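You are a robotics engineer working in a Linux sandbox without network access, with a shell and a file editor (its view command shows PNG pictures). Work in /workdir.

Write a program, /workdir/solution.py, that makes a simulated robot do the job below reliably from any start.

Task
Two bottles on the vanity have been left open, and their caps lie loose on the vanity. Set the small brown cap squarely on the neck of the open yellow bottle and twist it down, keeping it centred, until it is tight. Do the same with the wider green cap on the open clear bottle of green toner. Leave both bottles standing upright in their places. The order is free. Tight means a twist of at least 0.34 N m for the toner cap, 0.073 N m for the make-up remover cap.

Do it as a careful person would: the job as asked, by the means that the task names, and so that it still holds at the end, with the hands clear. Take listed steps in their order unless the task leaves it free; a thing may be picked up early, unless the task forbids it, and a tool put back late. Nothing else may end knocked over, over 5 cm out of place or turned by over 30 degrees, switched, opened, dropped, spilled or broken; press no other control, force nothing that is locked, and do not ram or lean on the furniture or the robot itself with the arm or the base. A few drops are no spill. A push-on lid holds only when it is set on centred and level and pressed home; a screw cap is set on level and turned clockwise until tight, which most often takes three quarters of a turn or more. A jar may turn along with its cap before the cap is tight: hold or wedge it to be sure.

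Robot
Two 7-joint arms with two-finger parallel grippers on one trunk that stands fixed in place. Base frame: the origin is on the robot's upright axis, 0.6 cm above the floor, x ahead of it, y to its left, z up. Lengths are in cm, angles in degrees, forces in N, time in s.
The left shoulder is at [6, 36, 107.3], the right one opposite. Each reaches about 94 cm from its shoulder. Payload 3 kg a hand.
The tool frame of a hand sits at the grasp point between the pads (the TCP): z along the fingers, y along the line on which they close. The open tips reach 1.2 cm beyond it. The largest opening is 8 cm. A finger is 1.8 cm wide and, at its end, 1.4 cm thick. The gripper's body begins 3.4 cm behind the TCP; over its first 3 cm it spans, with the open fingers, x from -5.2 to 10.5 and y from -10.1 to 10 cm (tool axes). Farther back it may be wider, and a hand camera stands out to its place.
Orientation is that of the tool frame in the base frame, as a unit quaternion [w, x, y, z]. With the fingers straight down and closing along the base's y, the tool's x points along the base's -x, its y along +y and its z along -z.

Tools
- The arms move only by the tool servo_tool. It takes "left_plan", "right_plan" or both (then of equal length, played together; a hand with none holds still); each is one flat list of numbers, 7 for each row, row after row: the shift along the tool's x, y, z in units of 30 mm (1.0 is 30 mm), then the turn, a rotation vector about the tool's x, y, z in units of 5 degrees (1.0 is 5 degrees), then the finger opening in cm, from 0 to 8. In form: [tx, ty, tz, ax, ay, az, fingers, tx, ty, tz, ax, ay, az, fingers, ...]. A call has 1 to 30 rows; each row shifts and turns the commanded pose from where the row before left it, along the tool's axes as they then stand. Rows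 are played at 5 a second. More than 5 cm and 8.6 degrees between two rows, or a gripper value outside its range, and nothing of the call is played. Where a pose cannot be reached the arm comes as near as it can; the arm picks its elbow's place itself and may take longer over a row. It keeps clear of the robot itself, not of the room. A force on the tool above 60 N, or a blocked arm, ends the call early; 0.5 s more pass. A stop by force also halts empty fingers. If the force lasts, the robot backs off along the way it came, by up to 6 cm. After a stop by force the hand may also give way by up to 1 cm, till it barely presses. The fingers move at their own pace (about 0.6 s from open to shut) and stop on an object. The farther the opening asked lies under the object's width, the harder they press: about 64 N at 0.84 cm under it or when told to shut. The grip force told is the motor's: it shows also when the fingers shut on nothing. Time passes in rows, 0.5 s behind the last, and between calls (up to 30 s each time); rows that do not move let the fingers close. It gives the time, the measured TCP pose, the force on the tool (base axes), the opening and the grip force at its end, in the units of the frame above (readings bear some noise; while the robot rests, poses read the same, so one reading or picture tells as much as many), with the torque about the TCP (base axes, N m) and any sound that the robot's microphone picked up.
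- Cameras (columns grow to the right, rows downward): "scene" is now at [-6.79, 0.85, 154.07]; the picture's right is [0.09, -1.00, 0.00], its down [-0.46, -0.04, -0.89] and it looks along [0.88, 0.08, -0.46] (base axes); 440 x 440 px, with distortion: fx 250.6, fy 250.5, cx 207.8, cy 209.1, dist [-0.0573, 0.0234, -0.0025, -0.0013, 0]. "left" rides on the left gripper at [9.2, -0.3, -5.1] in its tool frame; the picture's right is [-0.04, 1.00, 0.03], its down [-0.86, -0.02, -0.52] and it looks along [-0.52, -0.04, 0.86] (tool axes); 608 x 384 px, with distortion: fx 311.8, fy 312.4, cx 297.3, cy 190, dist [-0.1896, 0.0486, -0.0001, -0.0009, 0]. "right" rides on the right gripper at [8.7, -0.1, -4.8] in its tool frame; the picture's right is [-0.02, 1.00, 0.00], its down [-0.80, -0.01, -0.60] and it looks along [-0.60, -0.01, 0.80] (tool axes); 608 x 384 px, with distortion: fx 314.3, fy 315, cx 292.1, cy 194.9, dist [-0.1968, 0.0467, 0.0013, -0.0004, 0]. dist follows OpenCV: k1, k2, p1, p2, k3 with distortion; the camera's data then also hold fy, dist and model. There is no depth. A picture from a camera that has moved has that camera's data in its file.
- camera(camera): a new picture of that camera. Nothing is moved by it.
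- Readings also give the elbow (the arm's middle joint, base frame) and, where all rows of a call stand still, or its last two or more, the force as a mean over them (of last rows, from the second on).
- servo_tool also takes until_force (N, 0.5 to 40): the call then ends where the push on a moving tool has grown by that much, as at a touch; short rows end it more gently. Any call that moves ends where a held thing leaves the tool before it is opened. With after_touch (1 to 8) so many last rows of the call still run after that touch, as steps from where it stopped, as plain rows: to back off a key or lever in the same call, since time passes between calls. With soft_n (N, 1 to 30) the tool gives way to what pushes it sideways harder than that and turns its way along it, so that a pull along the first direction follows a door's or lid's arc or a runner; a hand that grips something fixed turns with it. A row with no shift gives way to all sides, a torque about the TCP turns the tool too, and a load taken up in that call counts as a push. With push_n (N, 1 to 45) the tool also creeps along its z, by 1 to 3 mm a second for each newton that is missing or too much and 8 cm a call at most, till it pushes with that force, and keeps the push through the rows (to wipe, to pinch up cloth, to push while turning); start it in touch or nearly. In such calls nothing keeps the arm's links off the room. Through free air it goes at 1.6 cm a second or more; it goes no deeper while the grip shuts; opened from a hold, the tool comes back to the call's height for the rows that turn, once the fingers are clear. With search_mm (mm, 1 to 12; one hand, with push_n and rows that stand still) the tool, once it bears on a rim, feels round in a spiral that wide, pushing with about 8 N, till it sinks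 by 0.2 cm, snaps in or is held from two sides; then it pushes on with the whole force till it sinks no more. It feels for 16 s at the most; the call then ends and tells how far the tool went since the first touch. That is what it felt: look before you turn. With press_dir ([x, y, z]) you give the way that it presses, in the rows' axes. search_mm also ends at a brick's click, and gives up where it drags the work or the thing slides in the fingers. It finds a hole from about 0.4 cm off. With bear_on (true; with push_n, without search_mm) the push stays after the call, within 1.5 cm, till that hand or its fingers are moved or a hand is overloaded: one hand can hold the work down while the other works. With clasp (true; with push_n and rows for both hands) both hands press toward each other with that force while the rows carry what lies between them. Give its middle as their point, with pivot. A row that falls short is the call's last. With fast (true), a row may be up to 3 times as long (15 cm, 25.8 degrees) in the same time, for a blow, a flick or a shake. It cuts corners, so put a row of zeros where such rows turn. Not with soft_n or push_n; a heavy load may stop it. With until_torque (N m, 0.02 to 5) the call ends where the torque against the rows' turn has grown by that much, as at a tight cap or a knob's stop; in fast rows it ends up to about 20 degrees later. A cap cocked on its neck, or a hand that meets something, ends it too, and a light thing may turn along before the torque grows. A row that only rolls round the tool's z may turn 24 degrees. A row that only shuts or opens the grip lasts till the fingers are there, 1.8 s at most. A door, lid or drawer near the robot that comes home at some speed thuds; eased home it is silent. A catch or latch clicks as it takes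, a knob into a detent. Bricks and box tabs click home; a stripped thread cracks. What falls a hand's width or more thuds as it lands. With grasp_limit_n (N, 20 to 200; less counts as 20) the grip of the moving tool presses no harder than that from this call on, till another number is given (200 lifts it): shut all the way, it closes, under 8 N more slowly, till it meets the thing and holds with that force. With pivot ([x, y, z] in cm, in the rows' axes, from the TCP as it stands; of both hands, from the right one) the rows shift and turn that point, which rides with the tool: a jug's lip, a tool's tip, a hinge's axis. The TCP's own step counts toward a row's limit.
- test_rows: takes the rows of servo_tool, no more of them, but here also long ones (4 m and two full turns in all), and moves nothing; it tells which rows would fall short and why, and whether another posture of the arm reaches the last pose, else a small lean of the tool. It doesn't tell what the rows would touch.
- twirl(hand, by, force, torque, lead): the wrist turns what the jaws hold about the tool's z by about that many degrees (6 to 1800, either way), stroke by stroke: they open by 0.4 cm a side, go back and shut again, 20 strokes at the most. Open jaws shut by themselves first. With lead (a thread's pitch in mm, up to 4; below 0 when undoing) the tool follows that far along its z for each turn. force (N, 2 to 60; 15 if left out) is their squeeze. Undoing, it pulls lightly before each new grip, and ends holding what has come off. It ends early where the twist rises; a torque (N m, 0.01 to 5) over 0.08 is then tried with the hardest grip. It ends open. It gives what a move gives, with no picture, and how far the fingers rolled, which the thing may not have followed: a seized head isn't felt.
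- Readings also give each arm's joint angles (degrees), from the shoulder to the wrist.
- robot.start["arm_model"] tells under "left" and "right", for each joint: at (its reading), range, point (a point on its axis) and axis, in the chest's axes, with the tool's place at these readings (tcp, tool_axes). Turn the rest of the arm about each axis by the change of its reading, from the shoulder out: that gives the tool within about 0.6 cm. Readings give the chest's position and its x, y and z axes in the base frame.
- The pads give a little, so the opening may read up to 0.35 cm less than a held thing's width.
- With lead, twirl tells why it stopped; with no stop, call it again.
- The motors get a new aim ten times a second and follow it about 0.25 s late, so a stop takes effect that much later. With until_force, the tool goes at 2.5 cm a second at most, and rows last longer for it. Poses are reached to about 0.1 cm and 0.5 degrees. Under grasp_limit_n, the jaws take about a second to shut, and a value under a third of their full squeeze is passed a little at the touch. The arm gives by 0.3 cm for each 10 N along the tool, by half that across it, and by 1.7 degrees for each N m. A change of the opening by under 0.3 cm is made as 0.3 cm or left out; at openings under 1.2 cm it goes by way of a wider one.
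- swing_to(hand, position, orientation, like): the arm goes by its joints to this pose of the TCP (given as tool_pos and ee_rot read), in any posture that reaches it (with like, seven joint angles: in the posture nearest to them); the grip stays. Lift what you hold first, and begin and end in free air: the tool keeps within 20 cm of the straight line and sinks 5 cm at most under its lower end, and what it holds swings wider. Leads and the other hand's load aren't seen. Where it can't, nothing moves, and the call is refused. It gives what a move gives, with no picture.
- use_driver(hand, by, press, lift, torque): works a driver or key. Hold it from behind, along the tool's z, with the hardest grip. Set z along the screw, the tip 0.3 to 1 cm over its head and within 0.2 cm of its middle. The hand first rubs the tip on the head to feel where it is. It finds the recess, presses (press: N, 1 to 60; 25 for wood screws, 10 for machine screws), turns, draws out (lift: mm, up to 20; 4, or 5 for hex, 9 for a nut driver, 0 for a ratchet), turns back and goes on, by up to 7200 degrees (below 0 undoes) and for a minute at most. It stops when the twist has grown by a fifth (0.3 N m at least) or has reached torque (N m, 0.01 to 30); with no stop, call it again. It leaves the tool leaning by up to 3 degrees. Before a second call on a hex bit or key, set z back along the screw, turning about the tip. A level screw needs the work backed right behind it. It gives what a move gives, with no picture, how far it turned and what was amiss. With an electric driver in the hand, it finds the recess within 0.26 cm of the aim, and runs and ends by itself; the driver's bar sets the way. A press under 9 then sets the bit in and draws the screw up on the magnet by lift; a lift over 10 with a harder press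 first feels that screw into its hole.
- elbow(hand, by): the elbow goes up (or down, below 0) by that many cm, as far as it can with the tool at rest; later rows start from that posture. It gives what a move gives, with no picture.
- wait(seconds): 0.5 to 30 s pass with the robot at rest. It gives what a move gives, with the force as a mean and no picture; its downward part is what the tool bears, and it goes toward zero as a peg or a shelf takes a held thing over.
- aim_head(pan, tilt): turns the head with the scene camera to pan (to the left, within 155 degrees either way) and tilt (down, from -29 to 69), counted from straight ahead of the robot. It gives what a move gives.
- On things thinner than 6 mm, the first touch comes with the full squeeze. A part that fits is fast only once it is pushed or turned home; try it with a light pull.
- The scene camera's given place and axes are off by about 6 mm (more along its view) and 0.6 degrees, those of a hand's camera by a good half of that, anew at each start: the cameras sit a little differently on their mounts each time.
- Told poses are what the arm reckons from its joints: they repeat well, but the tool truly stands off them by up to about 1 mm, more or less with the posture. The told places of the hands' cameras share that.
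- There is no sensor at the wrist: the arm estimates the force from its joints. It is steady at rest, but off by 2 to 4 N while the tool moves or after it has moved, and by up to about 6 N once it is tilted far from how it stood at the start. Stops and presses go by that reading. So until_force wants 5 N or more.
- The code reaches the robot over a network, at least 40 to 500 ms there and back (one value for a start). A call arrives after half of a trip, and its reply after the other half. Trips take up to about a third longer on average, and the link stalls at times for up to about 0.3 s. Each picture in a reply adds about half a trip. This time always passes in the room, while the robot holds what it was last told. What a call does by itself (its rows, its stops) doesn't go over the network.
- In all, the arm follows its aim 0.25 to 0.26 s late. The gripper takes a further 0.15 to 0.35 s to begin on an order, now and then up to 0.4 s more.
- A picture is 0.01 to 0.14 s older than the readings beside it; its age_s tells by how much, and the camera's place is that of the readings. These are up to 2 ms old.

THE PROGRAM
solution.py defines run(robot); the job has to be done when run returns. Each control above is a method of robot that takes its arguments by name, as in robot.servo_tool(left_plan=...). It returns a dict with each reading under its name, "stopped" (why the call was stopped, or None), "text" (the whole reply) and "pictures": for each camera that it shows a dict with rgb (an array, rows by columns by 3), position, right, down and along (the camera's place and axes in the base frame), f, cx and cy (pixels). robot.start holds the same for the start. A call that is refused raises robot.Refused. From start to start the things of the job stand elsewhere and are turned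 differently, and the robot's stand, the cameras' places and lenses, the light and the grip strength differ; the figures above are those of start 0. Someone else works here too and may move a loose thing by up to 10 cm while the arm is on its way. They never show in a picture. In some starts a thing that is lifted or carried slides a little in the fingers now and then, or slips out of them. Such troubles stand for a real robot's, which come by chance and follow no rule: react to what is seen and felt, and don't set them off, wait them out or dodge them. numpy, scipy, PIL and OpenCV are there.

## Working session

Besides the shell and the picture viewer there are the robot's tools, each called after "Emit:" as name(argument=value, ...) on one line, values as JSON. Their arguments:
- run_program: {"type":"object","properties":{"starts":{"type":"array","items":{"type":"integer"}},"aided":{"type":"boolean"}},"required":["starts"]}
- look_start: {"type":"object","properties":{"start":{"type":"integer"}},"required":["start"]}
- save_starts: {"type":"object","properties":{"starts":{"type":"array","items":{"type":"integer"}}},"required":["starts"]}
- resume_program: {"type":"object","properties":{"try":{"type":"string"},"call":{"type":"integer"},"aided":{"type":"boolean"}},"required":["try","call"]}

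Start 0 reads:
t: 0.0
left_tool_pos: [49.49, 25.02, 122.32]
left_ee_rot: [0.0, 0.001, 1.0, 0.0]
left_wrist_force: [0.0, 0.0, 0.0]
left_wrist_torque: [0.0, 0.0, 0.0]
left_finger_gap: 7.99
left_finger_force: 0.2
left_joint angles: [6.0, -20.3, 6.8, 117.5, 2.4, 82.6, 12.0]
left_elbow: [2.7, 35.39, 139.8]
right_tool_pos: [52.05, -20.64, 124.96]
right_ee_rot: [0.0, 0.001, 1.0, 0.0]
right_wrist_force: [0.0, 0.0, 0.0]
right_wrist_torque: [0.0, 0.0, 0.0]
right_finger_gap: 7.99
right_finger_force: 0.1
right_joint angles: [9.4, -13.2, 7.9, 106.8, 1.8, 86.3, 17.0]
right_elbow: [6.5, -34.81, 139.91]
chest position: [0.0, -0.01, 107.29]
chest axes: [[1.0, -0.0005, 0.0], [0.0005, 1.0, 0.0], [0.0, 0.0, 1.0]]
head pan, tilt: [5.0, 27.6]
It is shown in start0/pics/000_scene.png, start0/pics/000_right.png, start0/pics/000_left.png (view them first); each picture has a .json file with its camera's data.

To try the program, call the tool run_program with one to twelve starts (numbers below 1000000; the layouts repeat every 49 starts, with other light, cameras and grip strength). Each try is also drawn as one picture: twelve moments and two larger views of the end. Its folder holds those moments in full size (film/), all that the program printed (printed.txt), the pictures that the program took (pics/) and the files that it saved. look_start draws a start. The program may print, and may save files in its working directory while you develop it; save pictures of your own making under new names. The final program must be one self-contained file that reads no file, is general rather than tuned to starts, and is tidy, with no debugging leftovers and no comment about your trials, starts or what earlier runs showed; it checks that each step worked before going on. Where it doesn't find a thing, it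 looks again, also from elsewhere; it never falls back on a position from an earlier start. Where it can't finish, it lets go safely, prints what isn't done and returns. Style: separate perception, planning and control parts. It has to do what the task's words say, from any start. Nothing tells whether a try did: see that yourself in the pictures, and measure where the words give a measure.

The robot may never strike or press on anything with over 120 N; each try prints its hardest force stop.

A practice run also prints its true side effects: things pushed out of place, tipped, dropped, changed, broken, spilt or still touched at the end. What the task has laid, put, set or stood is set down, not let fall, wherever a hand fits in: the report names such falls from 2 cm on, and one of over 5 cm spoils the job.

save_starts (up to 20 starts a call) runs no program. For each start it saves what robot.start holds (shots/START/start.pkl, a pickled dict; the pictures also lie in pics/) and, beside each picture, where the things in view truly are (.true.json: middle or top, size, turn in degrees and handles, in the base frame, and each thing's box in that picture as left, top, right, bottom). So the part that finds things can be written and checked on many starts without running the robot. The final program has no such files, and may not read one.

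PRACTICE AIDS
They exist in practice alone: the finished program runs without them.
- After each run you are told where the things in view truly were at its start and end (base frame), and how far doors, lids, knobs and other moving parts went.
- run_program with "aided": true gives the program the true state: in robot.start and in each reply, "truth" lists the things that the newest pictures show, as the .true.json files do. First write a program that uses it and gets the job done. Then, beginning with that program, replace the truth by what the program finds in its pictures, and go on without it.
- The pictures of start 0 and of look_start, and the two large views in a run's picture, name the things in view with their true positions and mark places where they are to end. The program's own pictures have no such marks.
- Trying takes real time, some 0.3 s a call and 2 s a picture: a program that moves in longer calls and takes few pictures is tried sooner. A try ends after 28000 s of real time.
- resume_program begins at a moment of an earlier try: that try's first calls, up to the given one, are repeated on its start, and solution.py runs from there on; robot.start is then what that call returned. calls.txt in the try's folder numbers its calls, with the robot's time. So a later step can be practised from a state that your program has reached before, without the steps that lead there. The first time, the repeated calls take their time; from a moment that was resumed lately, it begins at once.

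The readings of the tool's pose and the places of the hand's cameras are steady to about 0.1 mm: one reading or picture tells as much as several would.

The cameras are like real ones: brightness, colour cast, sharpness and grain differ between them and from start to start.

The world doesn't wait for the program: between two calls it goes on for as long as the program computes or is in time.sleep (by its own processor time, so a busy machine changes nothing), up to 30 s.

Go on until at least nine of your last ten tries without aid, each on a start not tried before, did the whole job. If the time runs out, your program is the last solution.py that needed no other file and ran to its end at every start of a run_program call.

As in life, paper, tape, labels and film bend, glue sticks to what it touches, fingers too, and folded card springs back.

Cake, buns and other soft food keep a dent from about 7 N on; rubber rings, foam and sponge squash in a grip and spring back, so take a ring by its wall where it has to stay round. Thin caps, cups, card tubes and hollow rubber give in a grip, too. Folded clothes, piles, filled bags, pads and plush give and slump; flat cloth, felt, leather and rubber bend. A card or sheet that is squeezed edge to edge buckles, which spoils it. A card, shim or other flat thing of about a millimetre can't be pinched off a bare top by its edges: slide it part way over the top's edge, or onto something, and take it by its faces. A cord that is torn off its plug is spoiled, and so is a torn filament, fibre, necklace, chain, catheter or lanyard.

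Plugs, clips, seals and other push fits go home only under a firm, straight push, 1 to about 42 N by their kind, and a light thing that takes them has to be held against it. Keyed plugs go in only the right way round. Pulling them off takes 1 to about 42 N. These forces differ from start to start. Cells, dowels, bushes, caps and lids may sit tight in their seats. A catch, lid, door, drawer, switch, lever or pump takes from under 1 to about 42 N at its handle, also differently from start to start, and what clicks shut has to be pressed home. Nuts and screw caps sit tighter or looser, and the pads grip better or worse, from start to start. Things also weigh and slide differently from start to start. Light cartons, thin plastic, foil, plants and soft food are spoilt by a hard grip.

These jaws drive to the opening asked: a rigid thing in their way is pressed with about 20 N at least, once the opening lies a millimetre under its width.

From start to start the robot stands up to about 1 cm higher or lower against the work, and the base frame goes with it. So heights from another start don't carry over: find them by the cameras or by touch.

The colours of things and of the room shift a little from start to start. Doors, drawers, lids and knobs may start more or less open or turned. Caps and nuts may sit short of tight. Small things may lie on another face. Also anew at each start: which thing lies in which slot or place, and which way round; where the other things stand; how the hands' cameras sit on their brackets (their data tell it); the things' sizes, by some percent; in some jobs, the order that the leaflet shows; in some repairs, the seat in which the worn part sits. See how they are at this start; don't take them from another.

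```bash
cd /workdir && ls -laR . | head -50 && for f in start0/pics/*.json; do echo $f; cat $f; echo; done; nproc; free -g; python3 -c "import cv2, numpy, scipy; print(cv2.__version__, numpy.__version__, scipy.__version__)"
```

```text
.:
total 16
drwxr-xr-x  4 agent agent 4096 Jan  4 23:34 .
drwxr-xr-x 22 root  root  4096 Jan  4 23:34 ..
drwxr-xr-x  2 agent agent 4096 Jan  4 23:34 pics
drwxr-xr-x  3 agent agent 4096 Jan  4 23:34 start0

./pics:
total 8
drwxr-xr-x 2 agent agent 4096 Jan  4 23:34 .
drwxr-xr-x 4 agent agent 4096 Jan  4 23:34 ..

./start0:
total 12
drwxr-xr-x 3 agent agent 4096 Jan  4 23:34 .
drwxr-xr-x 4 agent agent 4096 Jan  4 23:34 ..
drwxr-xr-x 2 agent agent 4096 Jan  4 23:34 pics

./start0/pics:
total 1064
drwxr-xr-x 2 agent agent   4096 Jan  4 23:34 .
drwxr-xr-x 3 agent agent   4096 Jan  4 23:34 ..
-rw-r--r-- 1 agent agent    275 Jan  1  1970 000_left.json
-rw-r--r-- 1 agent agent 385676 Jan  1  1970 000_left.png
-rw-r--r-- 1 agent agent    276 Jan  1  1970 000_right.json
-rw-r--r-- 1 agent agent 342018 Jan  1  1970 000_right.png
-rw-r--r-- 1 agent agent    275 Jan  1  1970 000_scene.json
-rw-r--r-- 1 agent agent 332504 Jan  1  1970 000_scene.png
start0/pics/000_left.json
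{"position": [40.37, 24.72, 127.5], "right": [0.038, 0.9989, -0.0266], "down": [0.856, -0.0187, 0.5166], "along": [0.5156, -0.0423, -0.8558], "f": 311.8, "cx": 297.3, "cy": 190.0, "fy": 312.4, "dist": [-0.1896, 0.0486, -0.0001, -0.0009, 0], "model": "radial", "age_s": 0.043}
start0/pics/000_right.json
{"position": [43.23, -20.7, 129.77], "right": [0.0172, 0.9999, 0.0019], "down": [0.8014, -0.0148, 0.5979], "along": [0.5979, -0.0088, -0.8015], "f": 314.3, "cx": 292.1, "cy": 194.9, "fy": 315.0, "dist": [-0.1968, 0.0467, 0.0013, -0.0004, 0], "model": "radial", "age_s": 0.039}
start0/pics/000_scene.json
{"position": [-6.79, 0.85, 154.07], "right": [0.0871, -0.9962, 0.0], "down": [-0.4618, -0.0404, -0.8861], "along": [0.8827, 0.0772, -0.4636], "f": 250.6, "cx": 207.8, "cy": 209.1, "fy": 250.5, "dist": [-0.0573, 0.0234, -0.0025, -0.0013, 0], "model": "radial", "age_s": 0.026}
2
               total        used        free      shared  buff/cache   available
Mem:               3           0           3           0           0           3
Swap:              0           0           0
4.12.0 2.3.5 1.16.1
```

View /workdir/start0/pics/000_scene.png

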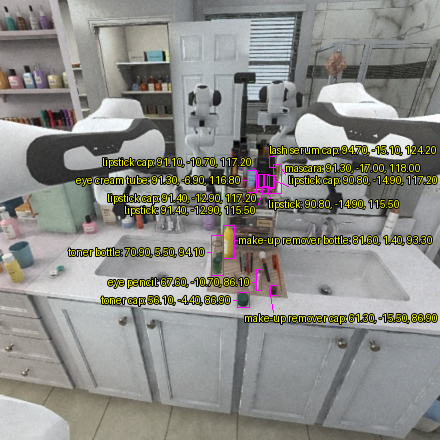

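View /workdir/start0/pics/000_right.png

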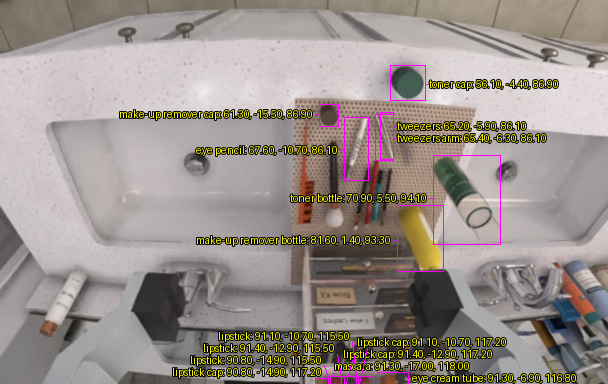

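View /workdir/start0/pics/000_left.png

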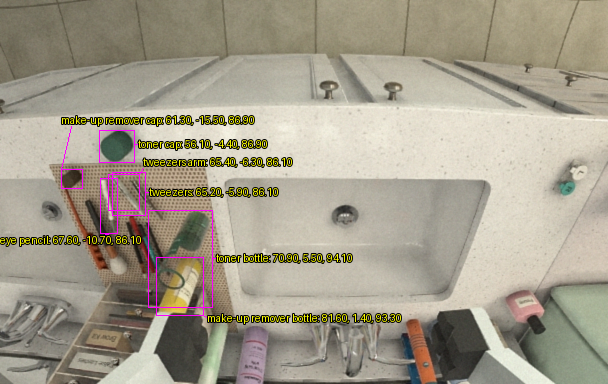

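Emit:
save_starts(starts=[0,1,2,3,4,5,6,7,8,9,10,11,12,13,14,15,16,17,18,19])

```text
shots/0: start.pkl, pics/000_scene.true.json, pics/000_right.true.json, pics/000_left.true.json
shots/1: start.pkl, pics/000_scene.true.json, pics/000_right.true.json, pics/000_left.true.json
shots/2: start.pkl, pics/000_scene.true.json, pics/000_right.true.json, pics/000_left.true.json
shots/3: start.pkl, pics/000_scene.true.json, pics/000_right.true.json, pics/000_left.true.json
shots/4: start.pkl, pics/000_scene.true.json, pics/000_right.true.json, pics/000_left.true.json
shots/5: start.pkl, pics/000_scene.true.json, pics/000_right.true.json, pics/000_left.true.json
shots/6: start.pkl, pics/000_scene.true.json, pics/000_right.true.json, pics/000_left.true.json
shots/7: start.pkl, pics/000_scene.true.json, pics/000_right.true.json, pics/000_left.true.json
shots/8: start.pkl, pics/000_scene.true.json, pics/000_right.true.json, pics/000_left.true.json
shots/9: start.pkl, pics/000_scene.true.json, pics/000_right.true.json, pics/000_left.true.json
shots/10: start.pkl, pics/000_scene.true.json, pics/000_right.true.json, pics/000_left.true.json
shots/11: start.pkl, pics/000_scene.true.json, pics/000_right.true.json, pics/000_left.true.json
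shots/12: start.pkl, pics/000_scene.true.json, pics/000_right.true.json, pics/000_left.true.json
shots/13: start.pkl, pics/000_scene.true.json, pics/000_right.true.json, pics/000_left.true.json
shots/14: start.pkl, pics/000_scene.true.json, pics/000_right.true.json, pics/000_left.true.json
shots/15: start.pkl, pics/000_scene.true.json, pics/000_right.true.json, pics/000_left.true.json
shots/16: start.pkl, pics/000_scene.true.json, pics/000_right.true.json, pics/000_left.true.json
shots/17: start.pkl, pics/000_scene.true.json, pics/000_right.true.json, pics/000_left.true.json
shots/18: start.pkl, pics/000_scene.true.json, pics/000_right.true.json, pics/000_left.true.json
shots/19: start.pkl, pics/000_scene.true.json, pics/000_right.true.json, pics/000_left.true.json
```

Emit:
save_starts(starts=[20,21,22,23,24,25,26,27,28,29,30,31,32,33,34,35])

```text
shots/20: start.pkl, pics/000_scene.true.json, pics/000_right.true.json, pics/000_left.true.json
shots/21: start.pkl, pics/000_scene.true.json, pics/000_right.true.json, pics/000_left.true.json
shots/22: start.pkl, pics/000_scene.true.json, pics/000_right.true.json, pics/000_left.true.json
shots/23: start.pkl, pics/000_scene.true.json, pics/000_right.true.json, pics/000_left.true.json
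shots/24: start.pkl, pics/000_scene.true.json, pics/000_right.true.json, pics/000_left.true.json
shots/25: start.pkl, pics/000_scene.true.json, pics/000_right.true.json, pics/000_left.true.json
shots/26: start.pkl, pics/000_scene.true.json, pics/000_right.true.json, pics/000_left.true.json
shots/27: start.pkl, pics/000_scene.true.json, pics/000_right.true.json, pics/000_left.true.json
shots/28: start.pkl, pics/000_scene.true.json, pics/000_right.true.json, pics/000_left.true.json
shots/29: start.pkl, pics/000_scene.true.json, pics/000_right.true.json, pics/000_left.true.json
shots/30: start.pkl, pics/000_scene.true.json, pics/000_right.true.json, pics/000_left.true.json
shots/31: start.pkl, pics/000_scene.true.json, pics/000_right.true.json, pics/000_left.true.json
shots/32: start.pkl, pics/000_scene.true.json, pics/000_right.true.json, pics/000_left.true.json
shots/33: start.pkl, pics/000_scene.true.json, pics/000_right.true.json, pics/000_left.true.json
shots/34: start.pkl, pics/000_scene.true.json, pics/000_right.true.json, pics/000_left.true.json
shots/35: start.pkl, pics/000_scene.true.json, pics/000_right.true.json, pics/000_left.true.json
```

```bash
cd /workdir && ls -R shots/0; cat shots/0/pics/000_right.true.json; echo; python3 -c "
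import pickle
d=pickle.load(open('shots/0/start.pkl','rb'))
for k,v in d.items():
    if k=='pictures':
        for c,p in v.items():
            print(c,{a:(b if a!='rgb' else b.shape) for a,b in p.items()})
    else: print(k,':',v)
"
```

```text
shots/0:
pics
start.pkl

shots/0/pics:
000_left.json
000_left.png
000_left.true.json
000_right.json
000_right.png
000_right.true.json
000_scene.json
000_scene.png
000_scene.true.json
{"time_s": 0.0, "things": [{"name": "make-up remover bottle", "centre": [81.6, 1.4, 93.3], "size": [4.4, 4.4, 15.2], "yaw": -164.0, "tilt": 0, "foot_top_z": [85.7, 100.9], "box": [397, 205, 443, 271]}, {"name": "toner bottle", "centre": [70.9, 5.5, 94.1], "size": [4.3, 4.3, 16.8], "yaw": -44.0, "tilt": 0, "foot_top_z": [85.7, 102.5], "box": [433, 155, 500, 244]}, {"name": "make-up remover cap", "centre": [61.3, -15.5, 86.9], "size": [2.5, 2.5, 2.4], "yaw": -92.0, "tilt": 0, "foot_top_z": [85.7, 88.1], "box": [319, 104, 338, 126]}, {"name": "lipstick cap", "centre": [90.8, -14.9, 117.2], "size": [2.1, 2.1, 4.9], "yaw": -122.0, "tilt": 0, "foot_top_z": [114.8, 119.7], "box": [328, 394, 347, 418]}, {"name": "mascara", "centre": [91.3, -17.0, 118.0], "size": [1.6, 1.6, 11.8], "yaw": -92.0, "tilt": 0, "foot_top_z": [112.1, 123.9], "box": [315, 378, 330, 419]}, {"name": "lipstick", "centre": [90.8, -14.9, 115.5], "size": [2.0, 2.0, 6.8], "yaw": -122.0, "tilt": 0, "foot_top_z": [112.1, 118.9], "box": [328, 376, 344, 396]}, {"name": "lipstick cap", "centre": [91.4, -12.9, 117.2], "size": [2.1, 2.1, 4.9], "yaw": -122.0, "tilt": 0, "foot_top_z": [114.8, 119.7], "box": [343, 394, 361, 418]}, {"name": "lipstick cap", "centre": [91.1, -10.7, 117.2], "size": [2.1, 2.1, 4.9], "yaw": -122.0, "tilt": 0, "foot_top_z": [114.8, 119.7], "box": [357, 393, 377, 417]}, {"name":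 "toner cap", "centre": [56.1, -4.4, 86.9], "size": [4.0, 4.0, 3.0], "yaw": -88.0, "tilt": 0, "foot_top_z": [85.4, 88.4], "box": [390, 65, 425, 100]}, {"name": "lipstick", "centre": [91.4, -12.9, 115.5], "size": [2.0, 2.0, 6.8], "yaw": -122.0, "tilt": 0, "foot_top_z": [112.1, 118.9], "box": [341, 376, 358, 396]}, {"name": "lipstick", "centre": [91.1, -10.7, 115.5], "size": [2.0, 2.0, 6.8], "yaw": -122.0, "tilt": 0, "foot_top_z": [112.1, 118.9], "box": [356, 376, 373, 396]}, {"name": "eye cream tube", "centre": [91.3, -6.9, 116.8], "size": [3.6, 2.6, 9.3], "yaw": -104.0, "tilt": 0, "foot_top_z": [112.1, 121.4], "box": [377, 372, 408, 416]}, {"name": "eye pencil", "centre": [67.6, -10.7, 86.1], "size": [11.2, 0.9, 0.9], "yaw": -10.0, "tilt": 0, "foot_top_z": [85.7, 86.5], "box": [344, 117, 368, 180]}, {"name": "lash serum cap", "centre": [94.7, -15.1, 124.2], "size": [1.9, 1.9, 3.7], "yaw": -122.0, "tilt": 0, "foot_top_z": [122.4, 126.1]}, {"name": "tweezers arm", "centre": [65.4, -6.3, 86.1], "handles": [[64.9, -6.5, 86.1]], "moves": "turns", "axis": [0.0, 0.0, -1.0], "pivot": [69.4, -4.2, 86.1], "now": -0.0, "shut_open": [0.0, 5.0], "box": [375, 114, 393, 160]}, {"name": "tweezers", "centre": [65.2, -5.9, 86.1], "size": [9.0, 0.5, 0.9], "yaw": -156.0, "tilt": 0, "foot_top_z": [85.7, 86.6], "box": [380, 112, 393, 159]}]}
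stopped : None
text : t: 0.0
left_tool_pos: [49.49, 25.02, 122.32]
left_ee_rot: [0.0, 0.001, 1.0, 0.0]
left_wrist_force: [0.0, 0.0, 0.0]
left_wrist_torque: [0.0, 0.0, 0.0]
left_finger_gap: 7.99
left_finger_force: 0.2
left_joint angles: [6.0, -20.3, 6.8, 117.5, 2.4, 82.6, 12.0]
left_elbow: [2.7, 35.39, 139.8]
right_tool_pos: [52.05, -20.64, 124.96]
right_ee_rot: [0.0, 0.001, 1.0, 0.0]
right_wrist_force: [0.0, 0.0, 0.0]
right_wrist_torque: [0.0, 0.0, 0.0]
right_finger_gap: 7.99
right_finger_force: 0.1
right_joint angles: [9.4, -13.2, 7.9, 106.8, 1.8, 86.3, 17.0]
right_elbow: [6.5, -34.81, 139.91]
chest position: [0.0, -0.01, 107.29]
chest axes: [[1.0, -0.0005, 0.0], [0.0005, 1.0, 0.0], [0.0, 0.0, 1.0]]
head pan, tilt: [5.0, 27.6]
t : 0.0
left_tool_pos : [49.49, 25.02, 122.32]
left_ee_rot : [0.0, 0.001, 1.0, 0.0]
left_wrist_force : [0.0, 0.0, 0.0]
left_wrist_torque : [0.0, 0.0, 0.0]
left_finger_gap : 7.99
left_finger_force : 0.2
left_joint angles : [6.0, -20.3, 6.8, 117.5, 2.4, 82.6, 12.0]
left_elbow : [2.7, 35.39, 139.8]
right_tool_pos : [52.05, -20.64, 124.96]
right_ee_rot : [0.0, 0.001, 1.0, 0.0]
right_wrist_force : [0.0, 0.0, 0.0]
right_wrist_torque : [0.0, 0.0, 0.0]
right_finger_gap : 7.99
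right_finger_force : 0.1
right_joint angles : [9.4, -13.2, 7.9, 106.8, 1.8, 86.3, 17.0]
right_elbow : [6.5, -34.81, 139.91]
chest position : [0.0, -0.01, 107.29]
chest axes : [[1.0, -0.0005, 0.0], [0.0005, 1.0, 0.0], [0.0, 0.0, 1.0]]
head pan, tilt : [5.0, 27.6]
scene {'position': array([ -6.79,   0.85, 154.07]), 'right': array([ 0.0871, -0.9962,  0.    ]), 'down': array([-0.4618, -0.0404, -0.8861]), 'along': array([ 0.8827,  0.0772, -0.4636]), 'f': 250.6, 'cx': 207.8, 'cy': 209.1, 'fy': 250.5, 'dist': array([-0.0573,  0.0234, -0.0025, -0.0013,  0.    ]), 'model': 'radial', 'age_s': 0.026, 'rgb': (440, 440, 3)}
right {'position': array([ 43.23, -20.7 , 129.77]), 'right': array([0.0172, 0.9999, 0.0019]), 'down': array([ 0.8014, -0.0148,  0.5979]), 'along': array([ 0.5979, -0.0088, -0.8015]), 'f': 314.3, 'cx': 292.1, 'cy': 194.9, 'fy': 315.0, 'dist': array([-0.1968,  0.0467,  0.0013, -0.0004,  0.    ]), 'model': 'radial', 'age_s': 0.039, 'rgb': (384, 608, 3)}
left {'position': array([ 40.37,  24.72, 127.5 ]), 'right': array([ 0.038 ,  0.9989, -0.0266]), 'down': array([ 0.856 , -0.0187,  0.5166]), 'along': array([ 0.5156, -0.0423, -0.8558]), 'f': 311.8, 'cx': 297.3, 'cy': 190.0, 'fy': 312.4, 'dist': array([-1.896e-01,  4.860e-02, -1.000e-04, -9.000e-04,  0.000e+00]), 'model': 'radial', 'age_s': 0.043, 'rgb': (384, 608, 3)}
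arm_model : {'left': {'at': [6.0, -20.3, 6.76, 117.55, 2.35, 82.61, 12.02], 'range': [[-164.0, 164.0], [-99.0, 99.0], [-164.0, 164.0], [6.0, 174.0], [-164.0, 164.0], [-33.0, 179.0], [-209.0, 119.0]], 'point': [[6.0, 36.0, 0.0], [6.0, 36.0, 0.0], [-4.9, 37.15, 29.64], [2.64, 35.38, 32.48], [40.85, 26.88, 35.73], [40.85, 26.88, 35.73], [49.46, 25.04, 25.03]], 'axis': [[0.0, 0.0, -1.0], [0.1045, 0.9945, 0.0], [0.345, -0.0363, -0.9379], [0.2136, 0.9761, 0.0409], [-0.9699, 0.2069, 0.1283], [0.2087, 0.978, 0.0001], [-0.0004, 0.0, 1.0]], 'slides': [False, False, False, False, False, False, False], 'tcp': [49.46, 25.04, 15.03], 'tool_axes': [[-1.0, 0.0004, -0.0004], [0.0004, 1.0, 0.0], [0.0004, 0.0, -1.0]]}, 'right': {'at': [9.42, -13.17, 7.87, 106.78, 1.79, 86.28, 17.02], 'range': [[-164.0, 164.0], [-99.0, 99.0], [-164.0, 164.0], [6.0, 174.0], [-164.0, 164.0], [-33.0, 179.0], [-209.0, 119.0]], 'point': [[6.0, -36.0, 0.0], [6.0, -36.0, 0.0], [-1.1, -37.18, 30.77], [6.56, -34.76, 32.63], [43.65, -23.17, 38.36], [43.65, -23.17, 38.36], [52.07, -20.6, 27.66]], 'axis': [[0.0, 0.0, 1.0], [-0.1637, 0.9865, 0.0], [-0.2247, -0.0373, 0.9737], [-0.2938, 0.9554, -0.0312], [0.9544, 0.2914, -0.065], [-0.292, 0.9564, 0.0], [-0.0001, -0.0001, -1.0]], 'slides': [False, False, False, False, False, False, False], 'tcp': [52.06, -20.6, 17.66], 'tool_axes': [[-1.0, 0.0007, 0.0001], [0.0007, 1.0, -0.0001], [-0.0001, -0.0001, -1.0]]}}
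```

```bash
cd /workdir && mkdir -p dev && cat > dev/tr.py <<'E'
import json,glob,pickle
def truth(s):
    T={}
    for f in glob.glob(f'/workdir/shots/{s}/pics/*.true.json'):
        for t in json.load(open(f))['things']:
            T.setdefault(t['name'],t)
    return T
def start(s): return pickle.load(open(f'/workdir/shots/{s}/start.pkl','rb'))
E
cd dev; python3 -c "
from tr import *
names=set()
for s in range(36):
    T=truth(s); names|=set(T)
    d=start(s)
    print(s,end=' ')
    for n in ['make-up remover bottle','toner bottle','make-up remover cap','toner cap']:
        t=T.get(n)
        print((t['centre'][:2],t['size'][0],t['foot_top_z'],t['tilt']) if t else None,end=' ')
    print()
print(names)
for s in range(36):
    d=start(s); print(s,d['left_tool_pos'],d['right_tool_pos'],d['head pan, tilt'],d['chest position'], d['left_ee_rot'])
"
python3 -c "
from PIL import Image
for cam,(w,h),n,c in (('scene',(440,440),16,4),('right',(608,384),12,3),('left',(608,384),12,3)):
    im=Image.new('RGB',(w*c,h*(n//c)))
    for s in range(n):
        import pickle
        d=pickle.load(open(f'/workdir/shots/{s}/start.pkl','rb'))
        im.paste(Image.fromarray(d['pictures'][cam]['rgb']),(w*(s%c),h*(s//c)))
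    im.save(f'/workdir/dev/m_{cam}.png')
"
```

```text
0 ([81.6, 1.4], 4.4, [85.7, 100.9], 0) ([70.9, 5.5], 4.3, [85.7, 102.5], 0) ([61.3, -15.5], 2.5, [85.7, 88.1], 0) ([56.1, -4.4], 4.0, [85.4, 88.4], 0) 
1 ([76.3, 15.0], 4.4, [85.5, 100.7], 0) ([65.9, 14.4], 4.3, [85.5, 102.3], 0) ([62.1, -6.6], 2.5, [85.5, 87.9], 0) ([56.6, 4.1], 4.0, [85.3, 88.3], 0) 
2 ([85.0, 5.4], 4.4, [85.7, 100.9], 0) ([73.5, 6.4], 4.3, [85.7, 102.5], 0) ([64.0, -14.1], 2.5, [85.7, 88.1], 0) ([58.1, -5.0], 4.0, [85.4, 88.4], 0) 
3 ([84.9, 11.8], 4.4, [85.3, 100.5], 0) ([74.2, 13.6], 4.3, [85.3, 102.1], 0) None None 
4 ([82.1, 8.2], 4.4, [86.3, 101.5], 0) ([74.3, 10.9], 4.3, [86.3, 103.1], 0) ([69.1, -9.0], 2.5, [86.3, 88.7], 0) ([62.5, 1.8], 4.0, [86.0, 89.0], 0) 
5 ([85.0, 3.1], 4.4, [86.0, 101.2], 0) ([77.6, 6.3], 4.3, [86.0, 102.8], 0) ([67.0, -13.8], 2.5, [86.0, 88.4], 0) ([61.6, -2.9], 4.0, [85.7, 88.7], 0) 
6 ([81.8, 4.0], 4.4, [85.7, 100.9], 0) ([70.6, 4.2], 4.3, [85.7, 102.5], 0) None None 
7 ([79.7, 7.3], 4.4, [86.9, 102.1], 0) ([71.8, 11.2], 4.3, [86.9, 103.7], 0) ([60.6, -9.9], 2.5, [86.9, 89.3], 0) None 
8 ([78.6, 14.3], 4.4, [85.5, 100.7], 0) ([68.1, 15.1], 4.3, [85.5, 102.3], 0) ([60.4, -6.5], 2.5, [85.5, 87.9], 0) None 
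9 ([83.9, 11.0], 4.4, [86.7, 101.9], 0) ([71.7, 15.0], 4.3, [86.7, 103.5], 0) ([64.0, -6.6], 2.5, [86.7, 89.1], 0) ([58.1, 2.7], 4.0, [86.5, 89.5], 0) 
10 ([79.6, 9.1], 4.4, [86.9, 102.1], 0) ([68.2, 10.9], 4.3, [86.9, 103.7], 0) ([64.1, -11.6], 2.5, [86.9, 89.3], 0) ([58.2, -2.2], 4.0, [86.6, 89.6], 0) 
11 ([78.1, 12.5], 4.4, [85.8, 101.0], 0) ([65.5, 13.7], 4.3, [85.8, 102.6], 0) ([62.5, -5.4], 2.5, [85.8, 88.2], 0) ([56.9, 3.3], 4.0, [85.5, 88.5], 0) 
12 ([79.7, 16.7], 4.4, [86.5, 101.7], 0) ([61.2, 13.1], 4.3, [86.5, 103.3], 0) ([61.8, -6.4], 2.5, [86.5, 88.9], 0) ([54.8, 3.5], 4.0, [86.3, 89.3], 0) 
13 ([75.5, 3.2], 4.4, [85.4, 100.6], 0) ([62.4, 3.2], 4.3, [85.4, 102.2], 0) ([59.1, -16.8], 2.5, [85.4, 87.8], 0) ([53.8, -6.9], 4.0, [85.1, 88.1], 0) 
14 ([84.3, 17.6], 4.4, [85.4, 100.6], 0) ([72.1, 18.2], 4.3, [85.4, 102.2], 0) ([65.3, -2.1], 2.5, [85.4, 87.8], 0) ([58.9, 6.0], 4.0, [85.2, 88.2], 0) 
15 ([80.6, 10.6], 4.4, [85.6, 100.8], 0) ([72.5, 10.6], 4.3, [85.6, 102.4], 0) ([66.9, -11.5], 2.5, [85.6, 88.0], 0) ([61.1, 0.6], 4.0, [85.3, 88.3], 0) 
16 ([76.8, 11.9], 4.4, [87.1, 102.3], 0) ([68.4, 14.6], 4.3, [87.1, 103.9], 0) ([60.9, -6.1], 2.5, [87.1, 89.5], 0) None 
17 ([80.8, 20.0], 4.4, [85.5, 100.7], 0) ([69.7, 17.9], 4.3, [85.5, 102.3], 0) ([65.8, -2.5], 2.5, [85.5, 87.9], 0) ([58.4, 6.0], 4.0, [85.3, 88.3], 0) 
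18 ([85.9, 4.8], 4.4, [86.3, 101.5], 0) ([77.3, 8.8], 4.3, [86.3, 103.1], 0) ([67.7, -12.8], 2.5, [86.3, 88.8], 0) ([61.8, -0.5], 4.0, [86.1, 89.1], 0) 
19 ([78.5, 7.2], 4.4, [86.8, 102.0], 0) ([67.7, 10.5], 4.3, [86.8, 103.6], 0) ([60.9, -11.8], 2.5, [86.8, 89.2], 0) ([55.5, -1.5], 4.0, [86.6, 89.6], 0) 
20 ([77.9, 7.0], 4.4, [86.3, 101.5], 0) ([66.3, 11.0], 4.3, [86.3, 103.1], 0) ([58.4, -10.7], 2.5, [86.3, 88.7], 0) None 
21 ([83.4, 2.5], 4.4, [86.4, 101.6], 0) ([69.9, 7.3], 4.3, [86.4, 103.2], 0) ([66.2, -13.1], 2.5, [86.4, 88.8], 0) ([61.5, -2.3], 4.0, [86.1, 89.1], 0) 
22 ([83.3, -6.4], 4.4, [85.5, 100.7], 0) ([73.1, -1.4], 4.3, [85.5, 102.3], 0) ([64.5, -21.2], 2.5, [85.5, 87.9], 0) None 
23 ([89.7, 3.6], 4.4, [86.8, 102.0], 0) ([75.8, 8.0], 4.3, [86.8, 103.6], 0) ([68.6, -12.8], 2.5, [86.8, 89.2], 0) ([63.2, -3.8], 4.0, [86.6, 89.6], 0) 
24 ([82.4, 0.9], 4.4, [87.2, 102.4], 0) ([68.7, 5.0], 4.3, [87.2, 104.0], 0) None None 
25 ([84.8, 2.0], 4.4, [87.0, 102.2], 0) ([71.7, 7.2], 4.3, [87.0, 103.8], 0) ([65.2, -13.7], 2.5, [87.0, 89.4], 0) None 
26 ([83.3, 19.5], 4.4, [85.4, 100.6], 0) ([75.9, 17.3], 4.3, [85.4, 102.2], 0) ([69.7, -3.4], 2.5, [85.4, 87.8], 0) ([63.0, 6.9], 4.0, [85.1, 88.1], 0) 
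27 ([81.7, 15.5], 4.4, [86.0, 101.2], 0) ([74.0, 17.9], 4.3, [86.0, 102.8], 0) ([66.4, -3.8], 2.5, [86.0, 88.4], 0) ([59.7, 4.9], 4.0, [85.8, 88.8], 0) 
28 ([78.1, 22.4], 4.4, [85.7, 100.9], 0) ([66.5, 21.4], 4.3, [85.7, 102.5], 0) ([65.6, -1.0], 2.5, [85.7, 88.1], 0) ([58.8, 7.8], 4.0, [85.4, 88.4], 0) 
29 ([75.6, 5.0], 4.4, [87.2, 102.4], 0) ([64.8, 6.7], 4.3, [87.2, 104.0], 0) None None 
30 ([87.6, 15.2], 4.4, [86.3, 101.5], 0) ([76.4, 15.5], 4.3, [86.3, 103.1], 0) ([69.6, -5.2], 2.5, [86.3, 88.7], 0) ([62.1, 4.2], 4.0, [86.1, 89.1], 0) 
31 ([81.1, 7.1], 4.4, [85.7, 100.9], 0) ([64.7, 8.8], 4.3, [85.7, 102.5], 0) ([60.3, -11.1], 2.5, [85.7, 88.1], 0) None 
32 ([78.7, 3.4], 4.4, [85.6, 100.8], 0) ([64.7, 4.6], 4.3, [85.6, 102.4], 0) ([62.0, -16.1], 2.5, [85.6, 88.0], 0) ([56.3, -6.3], 4.0, [85.4, 88.4], 0) 
33 ([76.8, 14.5], 4.4, [85.4, 100.6], 0) ([63.8, 13.9], 4.3, [85.4, 102.2], 0) ([64.3, -5.6], 2.5, [85.4, 87.8], 0) ([57.6, 2.3], 4.0, [85.1, 88.1], 0) 
34 ([82.2, 11.8], 4.4, [86.8, 102.0], 0) ([68.5, 15.7], 4.3, [86.8, 103.6], 0) ([66.4, -5.7], 2.5, [86.8, 89.2], 0) ([59.9, 4.8], 4.0, [86.5, 89.5], 0) 
35 ([79.6, -0.9], 4.4, [85.4, 100.6], 0) ([69.9, -1.1], 4.3, [85.4, 102.2], 0) ([60.9, -19.9], 2.5, [85.4, 87.8], 0) ([55.7, -10.2], 4.0, [85.2, 88.2], 0) 
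{'lip mask box', 'powder brush', 'toner cap', 'toner bottle', 'make-up remover cap', 'false lashes box', 'lipstick', 'tail comb', 'emery board', 'blush compact lid', 'eye cream tube', 'eye pencil', 'tweezers arm', 'mascara', 'lash serum cap', 'organiser small upper drawer', 'foundation box', 'blush compact', 'lip gloss', 'lash serum bottle', 'make-up remover bottle', 'lipstick cap', 'tweezers'}
0 [49.49, 25.02, 122.32] [52.05, -20.64, 124.96] [5.0, 27.6] [0.0, -0.01, 107.29] [0.0, 0.001, 1.0, 0.0]
1 [49.56, 24.99, 123.91] [47.48, -10.11, 120.48] [5.4, 27.0] [0.0, 0.0, 107.3] [0.0, 0.0, 1.0, 0.0]
2 [60.45, 24.71, 115.94] [55.7, -17.88, 117.21] [-3.4, 39.0] [0.0, 0.02, 107.31] [0.0, 0.002, 1.0, 0.001]
3 [63.12, 29.87, 120.39] [67.87, -16.09, 117.92] [10.4, 37.9] [0.0, 0.01, 107.3] [0.0, 0.001, 1.0, 0.0]
4 [56.72, 34.96, 121.54] [49.33, -17.25, 121.93] [5.2, 37.3] [0.01, -0.0, 107.29] [0.0, 0.0, 1.0, 0.0]
5 [64.78, 20.52, 116.35] [54.21, -24.68, 116.77] [-13.8, 45.7] [-0.01, 0.0, 107.32] [0.001, 0.0, 1.0, 0.0]
6 [50.14, 15.73, 124.16] [63.7, -22.08, 126.38] [-1.0, 34.3] [0.02, 0.01, 107.3] [0.0, 0.0, 1.0, 0.0]
7 [63.42, 28.93, 126.44] [59.66, -25.21, 122.24] [5.2, 30.0] [0.01, 0.01, 107.29] [0.001, 0.0, 1.0, 0.0]
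8 [51.16, 29.74, 116.71] [62.08, -12.35, 118.99] [11.6, 45.3] [-0.01, 0.0, 107.3] [0.0, 0.001, 1.0, 0.0]
9 [44.67, 25.25, 119.53] [51.86, -10.14, 122.73] [-10.3, 29.2] [0.02, -0.01, 107.3] [0.0, 0.002, 1.0, 0.0]
10 [47.8, 21.13, 119.32] [59.58, -23.18, 125.72] [-11.5, 41.1] [-0.01, -0.01, 107.3] [0.002, 0.0, 1.0, 0.0]
11 [49.43, 27.8, 118.3] [52.05, -17.96, 123.68] [3.2, 45.5] [-0.0, 0.0, 107.3] [0.0, -0.001, 1.0, 0.0]
12 [48.09, 25.4, 117.99] [64.38, -22.12, 117.09] [-2.6, 36.1] [0.01, -0.0, 107.31] [0.0, 0.0, 1.0, 0.0]
13 [60.67, 26.96, 119.14] [47.22, -25.12, 120.49] [11.3, 38.9] [-0.0, -0.0, 107.3] [0.0, 0.0, 1.0, 0.0]
14 [51.02, 35.67, 116.92] [63.43, -8.92, 118.05] [-2.6, 34.0] [0.02, -0.0, 107.3] [-0.001, 0.0, 1.0, 0.001]
15 [47.8, 27.35, 122.0] [47.33, -20.24, 120.92] [1.1, 40.3] [-0.0, -0.02, 107.32] [0.0, -0.001, 1.0, 0.001]
16 [46.37, 24.69, 117.62] [62.65, -13.72, 122.69] [-6.7, 29.9] [0.01, -0.0, 107.3] [0.0, 0.0, 1.0, 0.0]
17 [39.91, 32.36, 121.48] [64.52, -10.91, 116.63] [4.6, 48.1] [-0.01, 0.0, 107.32] [0.0, 0.0, 1.0, 0.0]
18 [55.65, 20.1, 117.21] [59.55, -27.58, 118.12] [-6.7, 35.9] [0.0, 0.01, 107.31] [0.0, 0.0, 1.0, 0.0]
19 [61.17, 30.8, 118.38] [50.01, -22.64, 124.73] [-1.0, 47.8] [0.0, 0.01, 107.3] [0.0, -0.001, 1.0, 0.0]
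20 [59.05, 37.07, 124.28] [53.16, -17.26, 124.43] [-0.6, 35.4] [0.01, -0.0, 107.3] [0.0, 0.0, 1.0, 0.0]
21 [61.88, 24.96, 121.54] [53.63, -23.05, 126.71] [5.5, 33.1] [0.02, -0.01, 107.3] [0.0, 0.0, 1.0, 0.0]
22 [56.29, 17.51, 117.26] [61.69, -26.79, 121.23] [-2.3, 29.2] [0.01, 0.01, 107.29] [0.0, -0.001, 1.0, 0.0]
23 [61.35, 20.4, 125.39] [49.99, -14.84, 119.56] [3.9, 37.0] [0.01, -0.01, 107.29] [0.0, -0.001, 1.0, 0.0]
24 [52.93, 26.83, 119.33] [59.77, -26.82, 127.96] [9.5, 43.1] [-0.01, -0.0, 107.29] [0.0, 0.0, 1.0, 0.0]
25 [48.77, 20.0, 121.15] [62.6, -30.84, 120.63] [8.3, 29.0] [0.0, 0.0, 107.31] [0.0, 0.0, 1.0, 0.0]
26 [56.33, 31.52, 126.15] [56.62, -15.63, 125.17] [6.5, 35.2] [-0.0, -0.0, 107.31] [0.0, 0.001, 1.0, 0.0]
27 [53.74, 29.24, 123.53] [46.57, -13.64, 123.59] [4.7, 40.2] [0.01, -0.01, 107.3] [0.0, 0.0, 1.0, 0.0]
28 [53.18, 31.79, 123.5] [48.25, -4.45, 116.6] [9.6, 34.5] [0.0, 0.01, 107.3] [0.0, 0.001, 1.0, 0.0]
29 [58.04, 24.72, 125.1] [63.58, -20.02, 122.04] [-13.4, 44.4] [0.01, 0.02, 107.29] [0.0, 0.0, 1.0, 0.0]
30 [47.28, 33.23, 117.19] [49.9, -14.76, 122.33] [-3.1, 23.8] [-0.0, 0.01, 107.29] [0.0, 0.0, 1.0, 0.0]
31 [55.92, 33.11, 121.43] [53.81, -23.62, 125.55] [11.1, 40.8] [-0.02, -0.01, 107.31] [0.001, 0.001, 1.0, 0.0]
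32 [54.79, 22.58, 119.68] [60.29, -20.67, 118.56] [1.5, 42.7] [0.02, -0.01, 107.29] [-0.001, 0.0, 1.0, 0.0]
33 [56.23, 33.0, 120.02] [52.87, -10.74, 124.07] [-3.8, 32.7] [0.01, -0.01, 107.31] [0.0, 0.0, 1.0, 0.0]
34 [60.59, 28.72, 126.16] [60.19, -19.61, 123.13] [-4.8, 23.7] [0.02, 0.03, 107.3] [0.0, 0.0, 1.0, 0.0]
35 [55.31, 22.55, 120.4] [53.87, -24.26, 121.56] [-12.2, 44.6] [0.0, 0.01, 107.3] [-0.001, -0.001, 1.0, 0.001]
```

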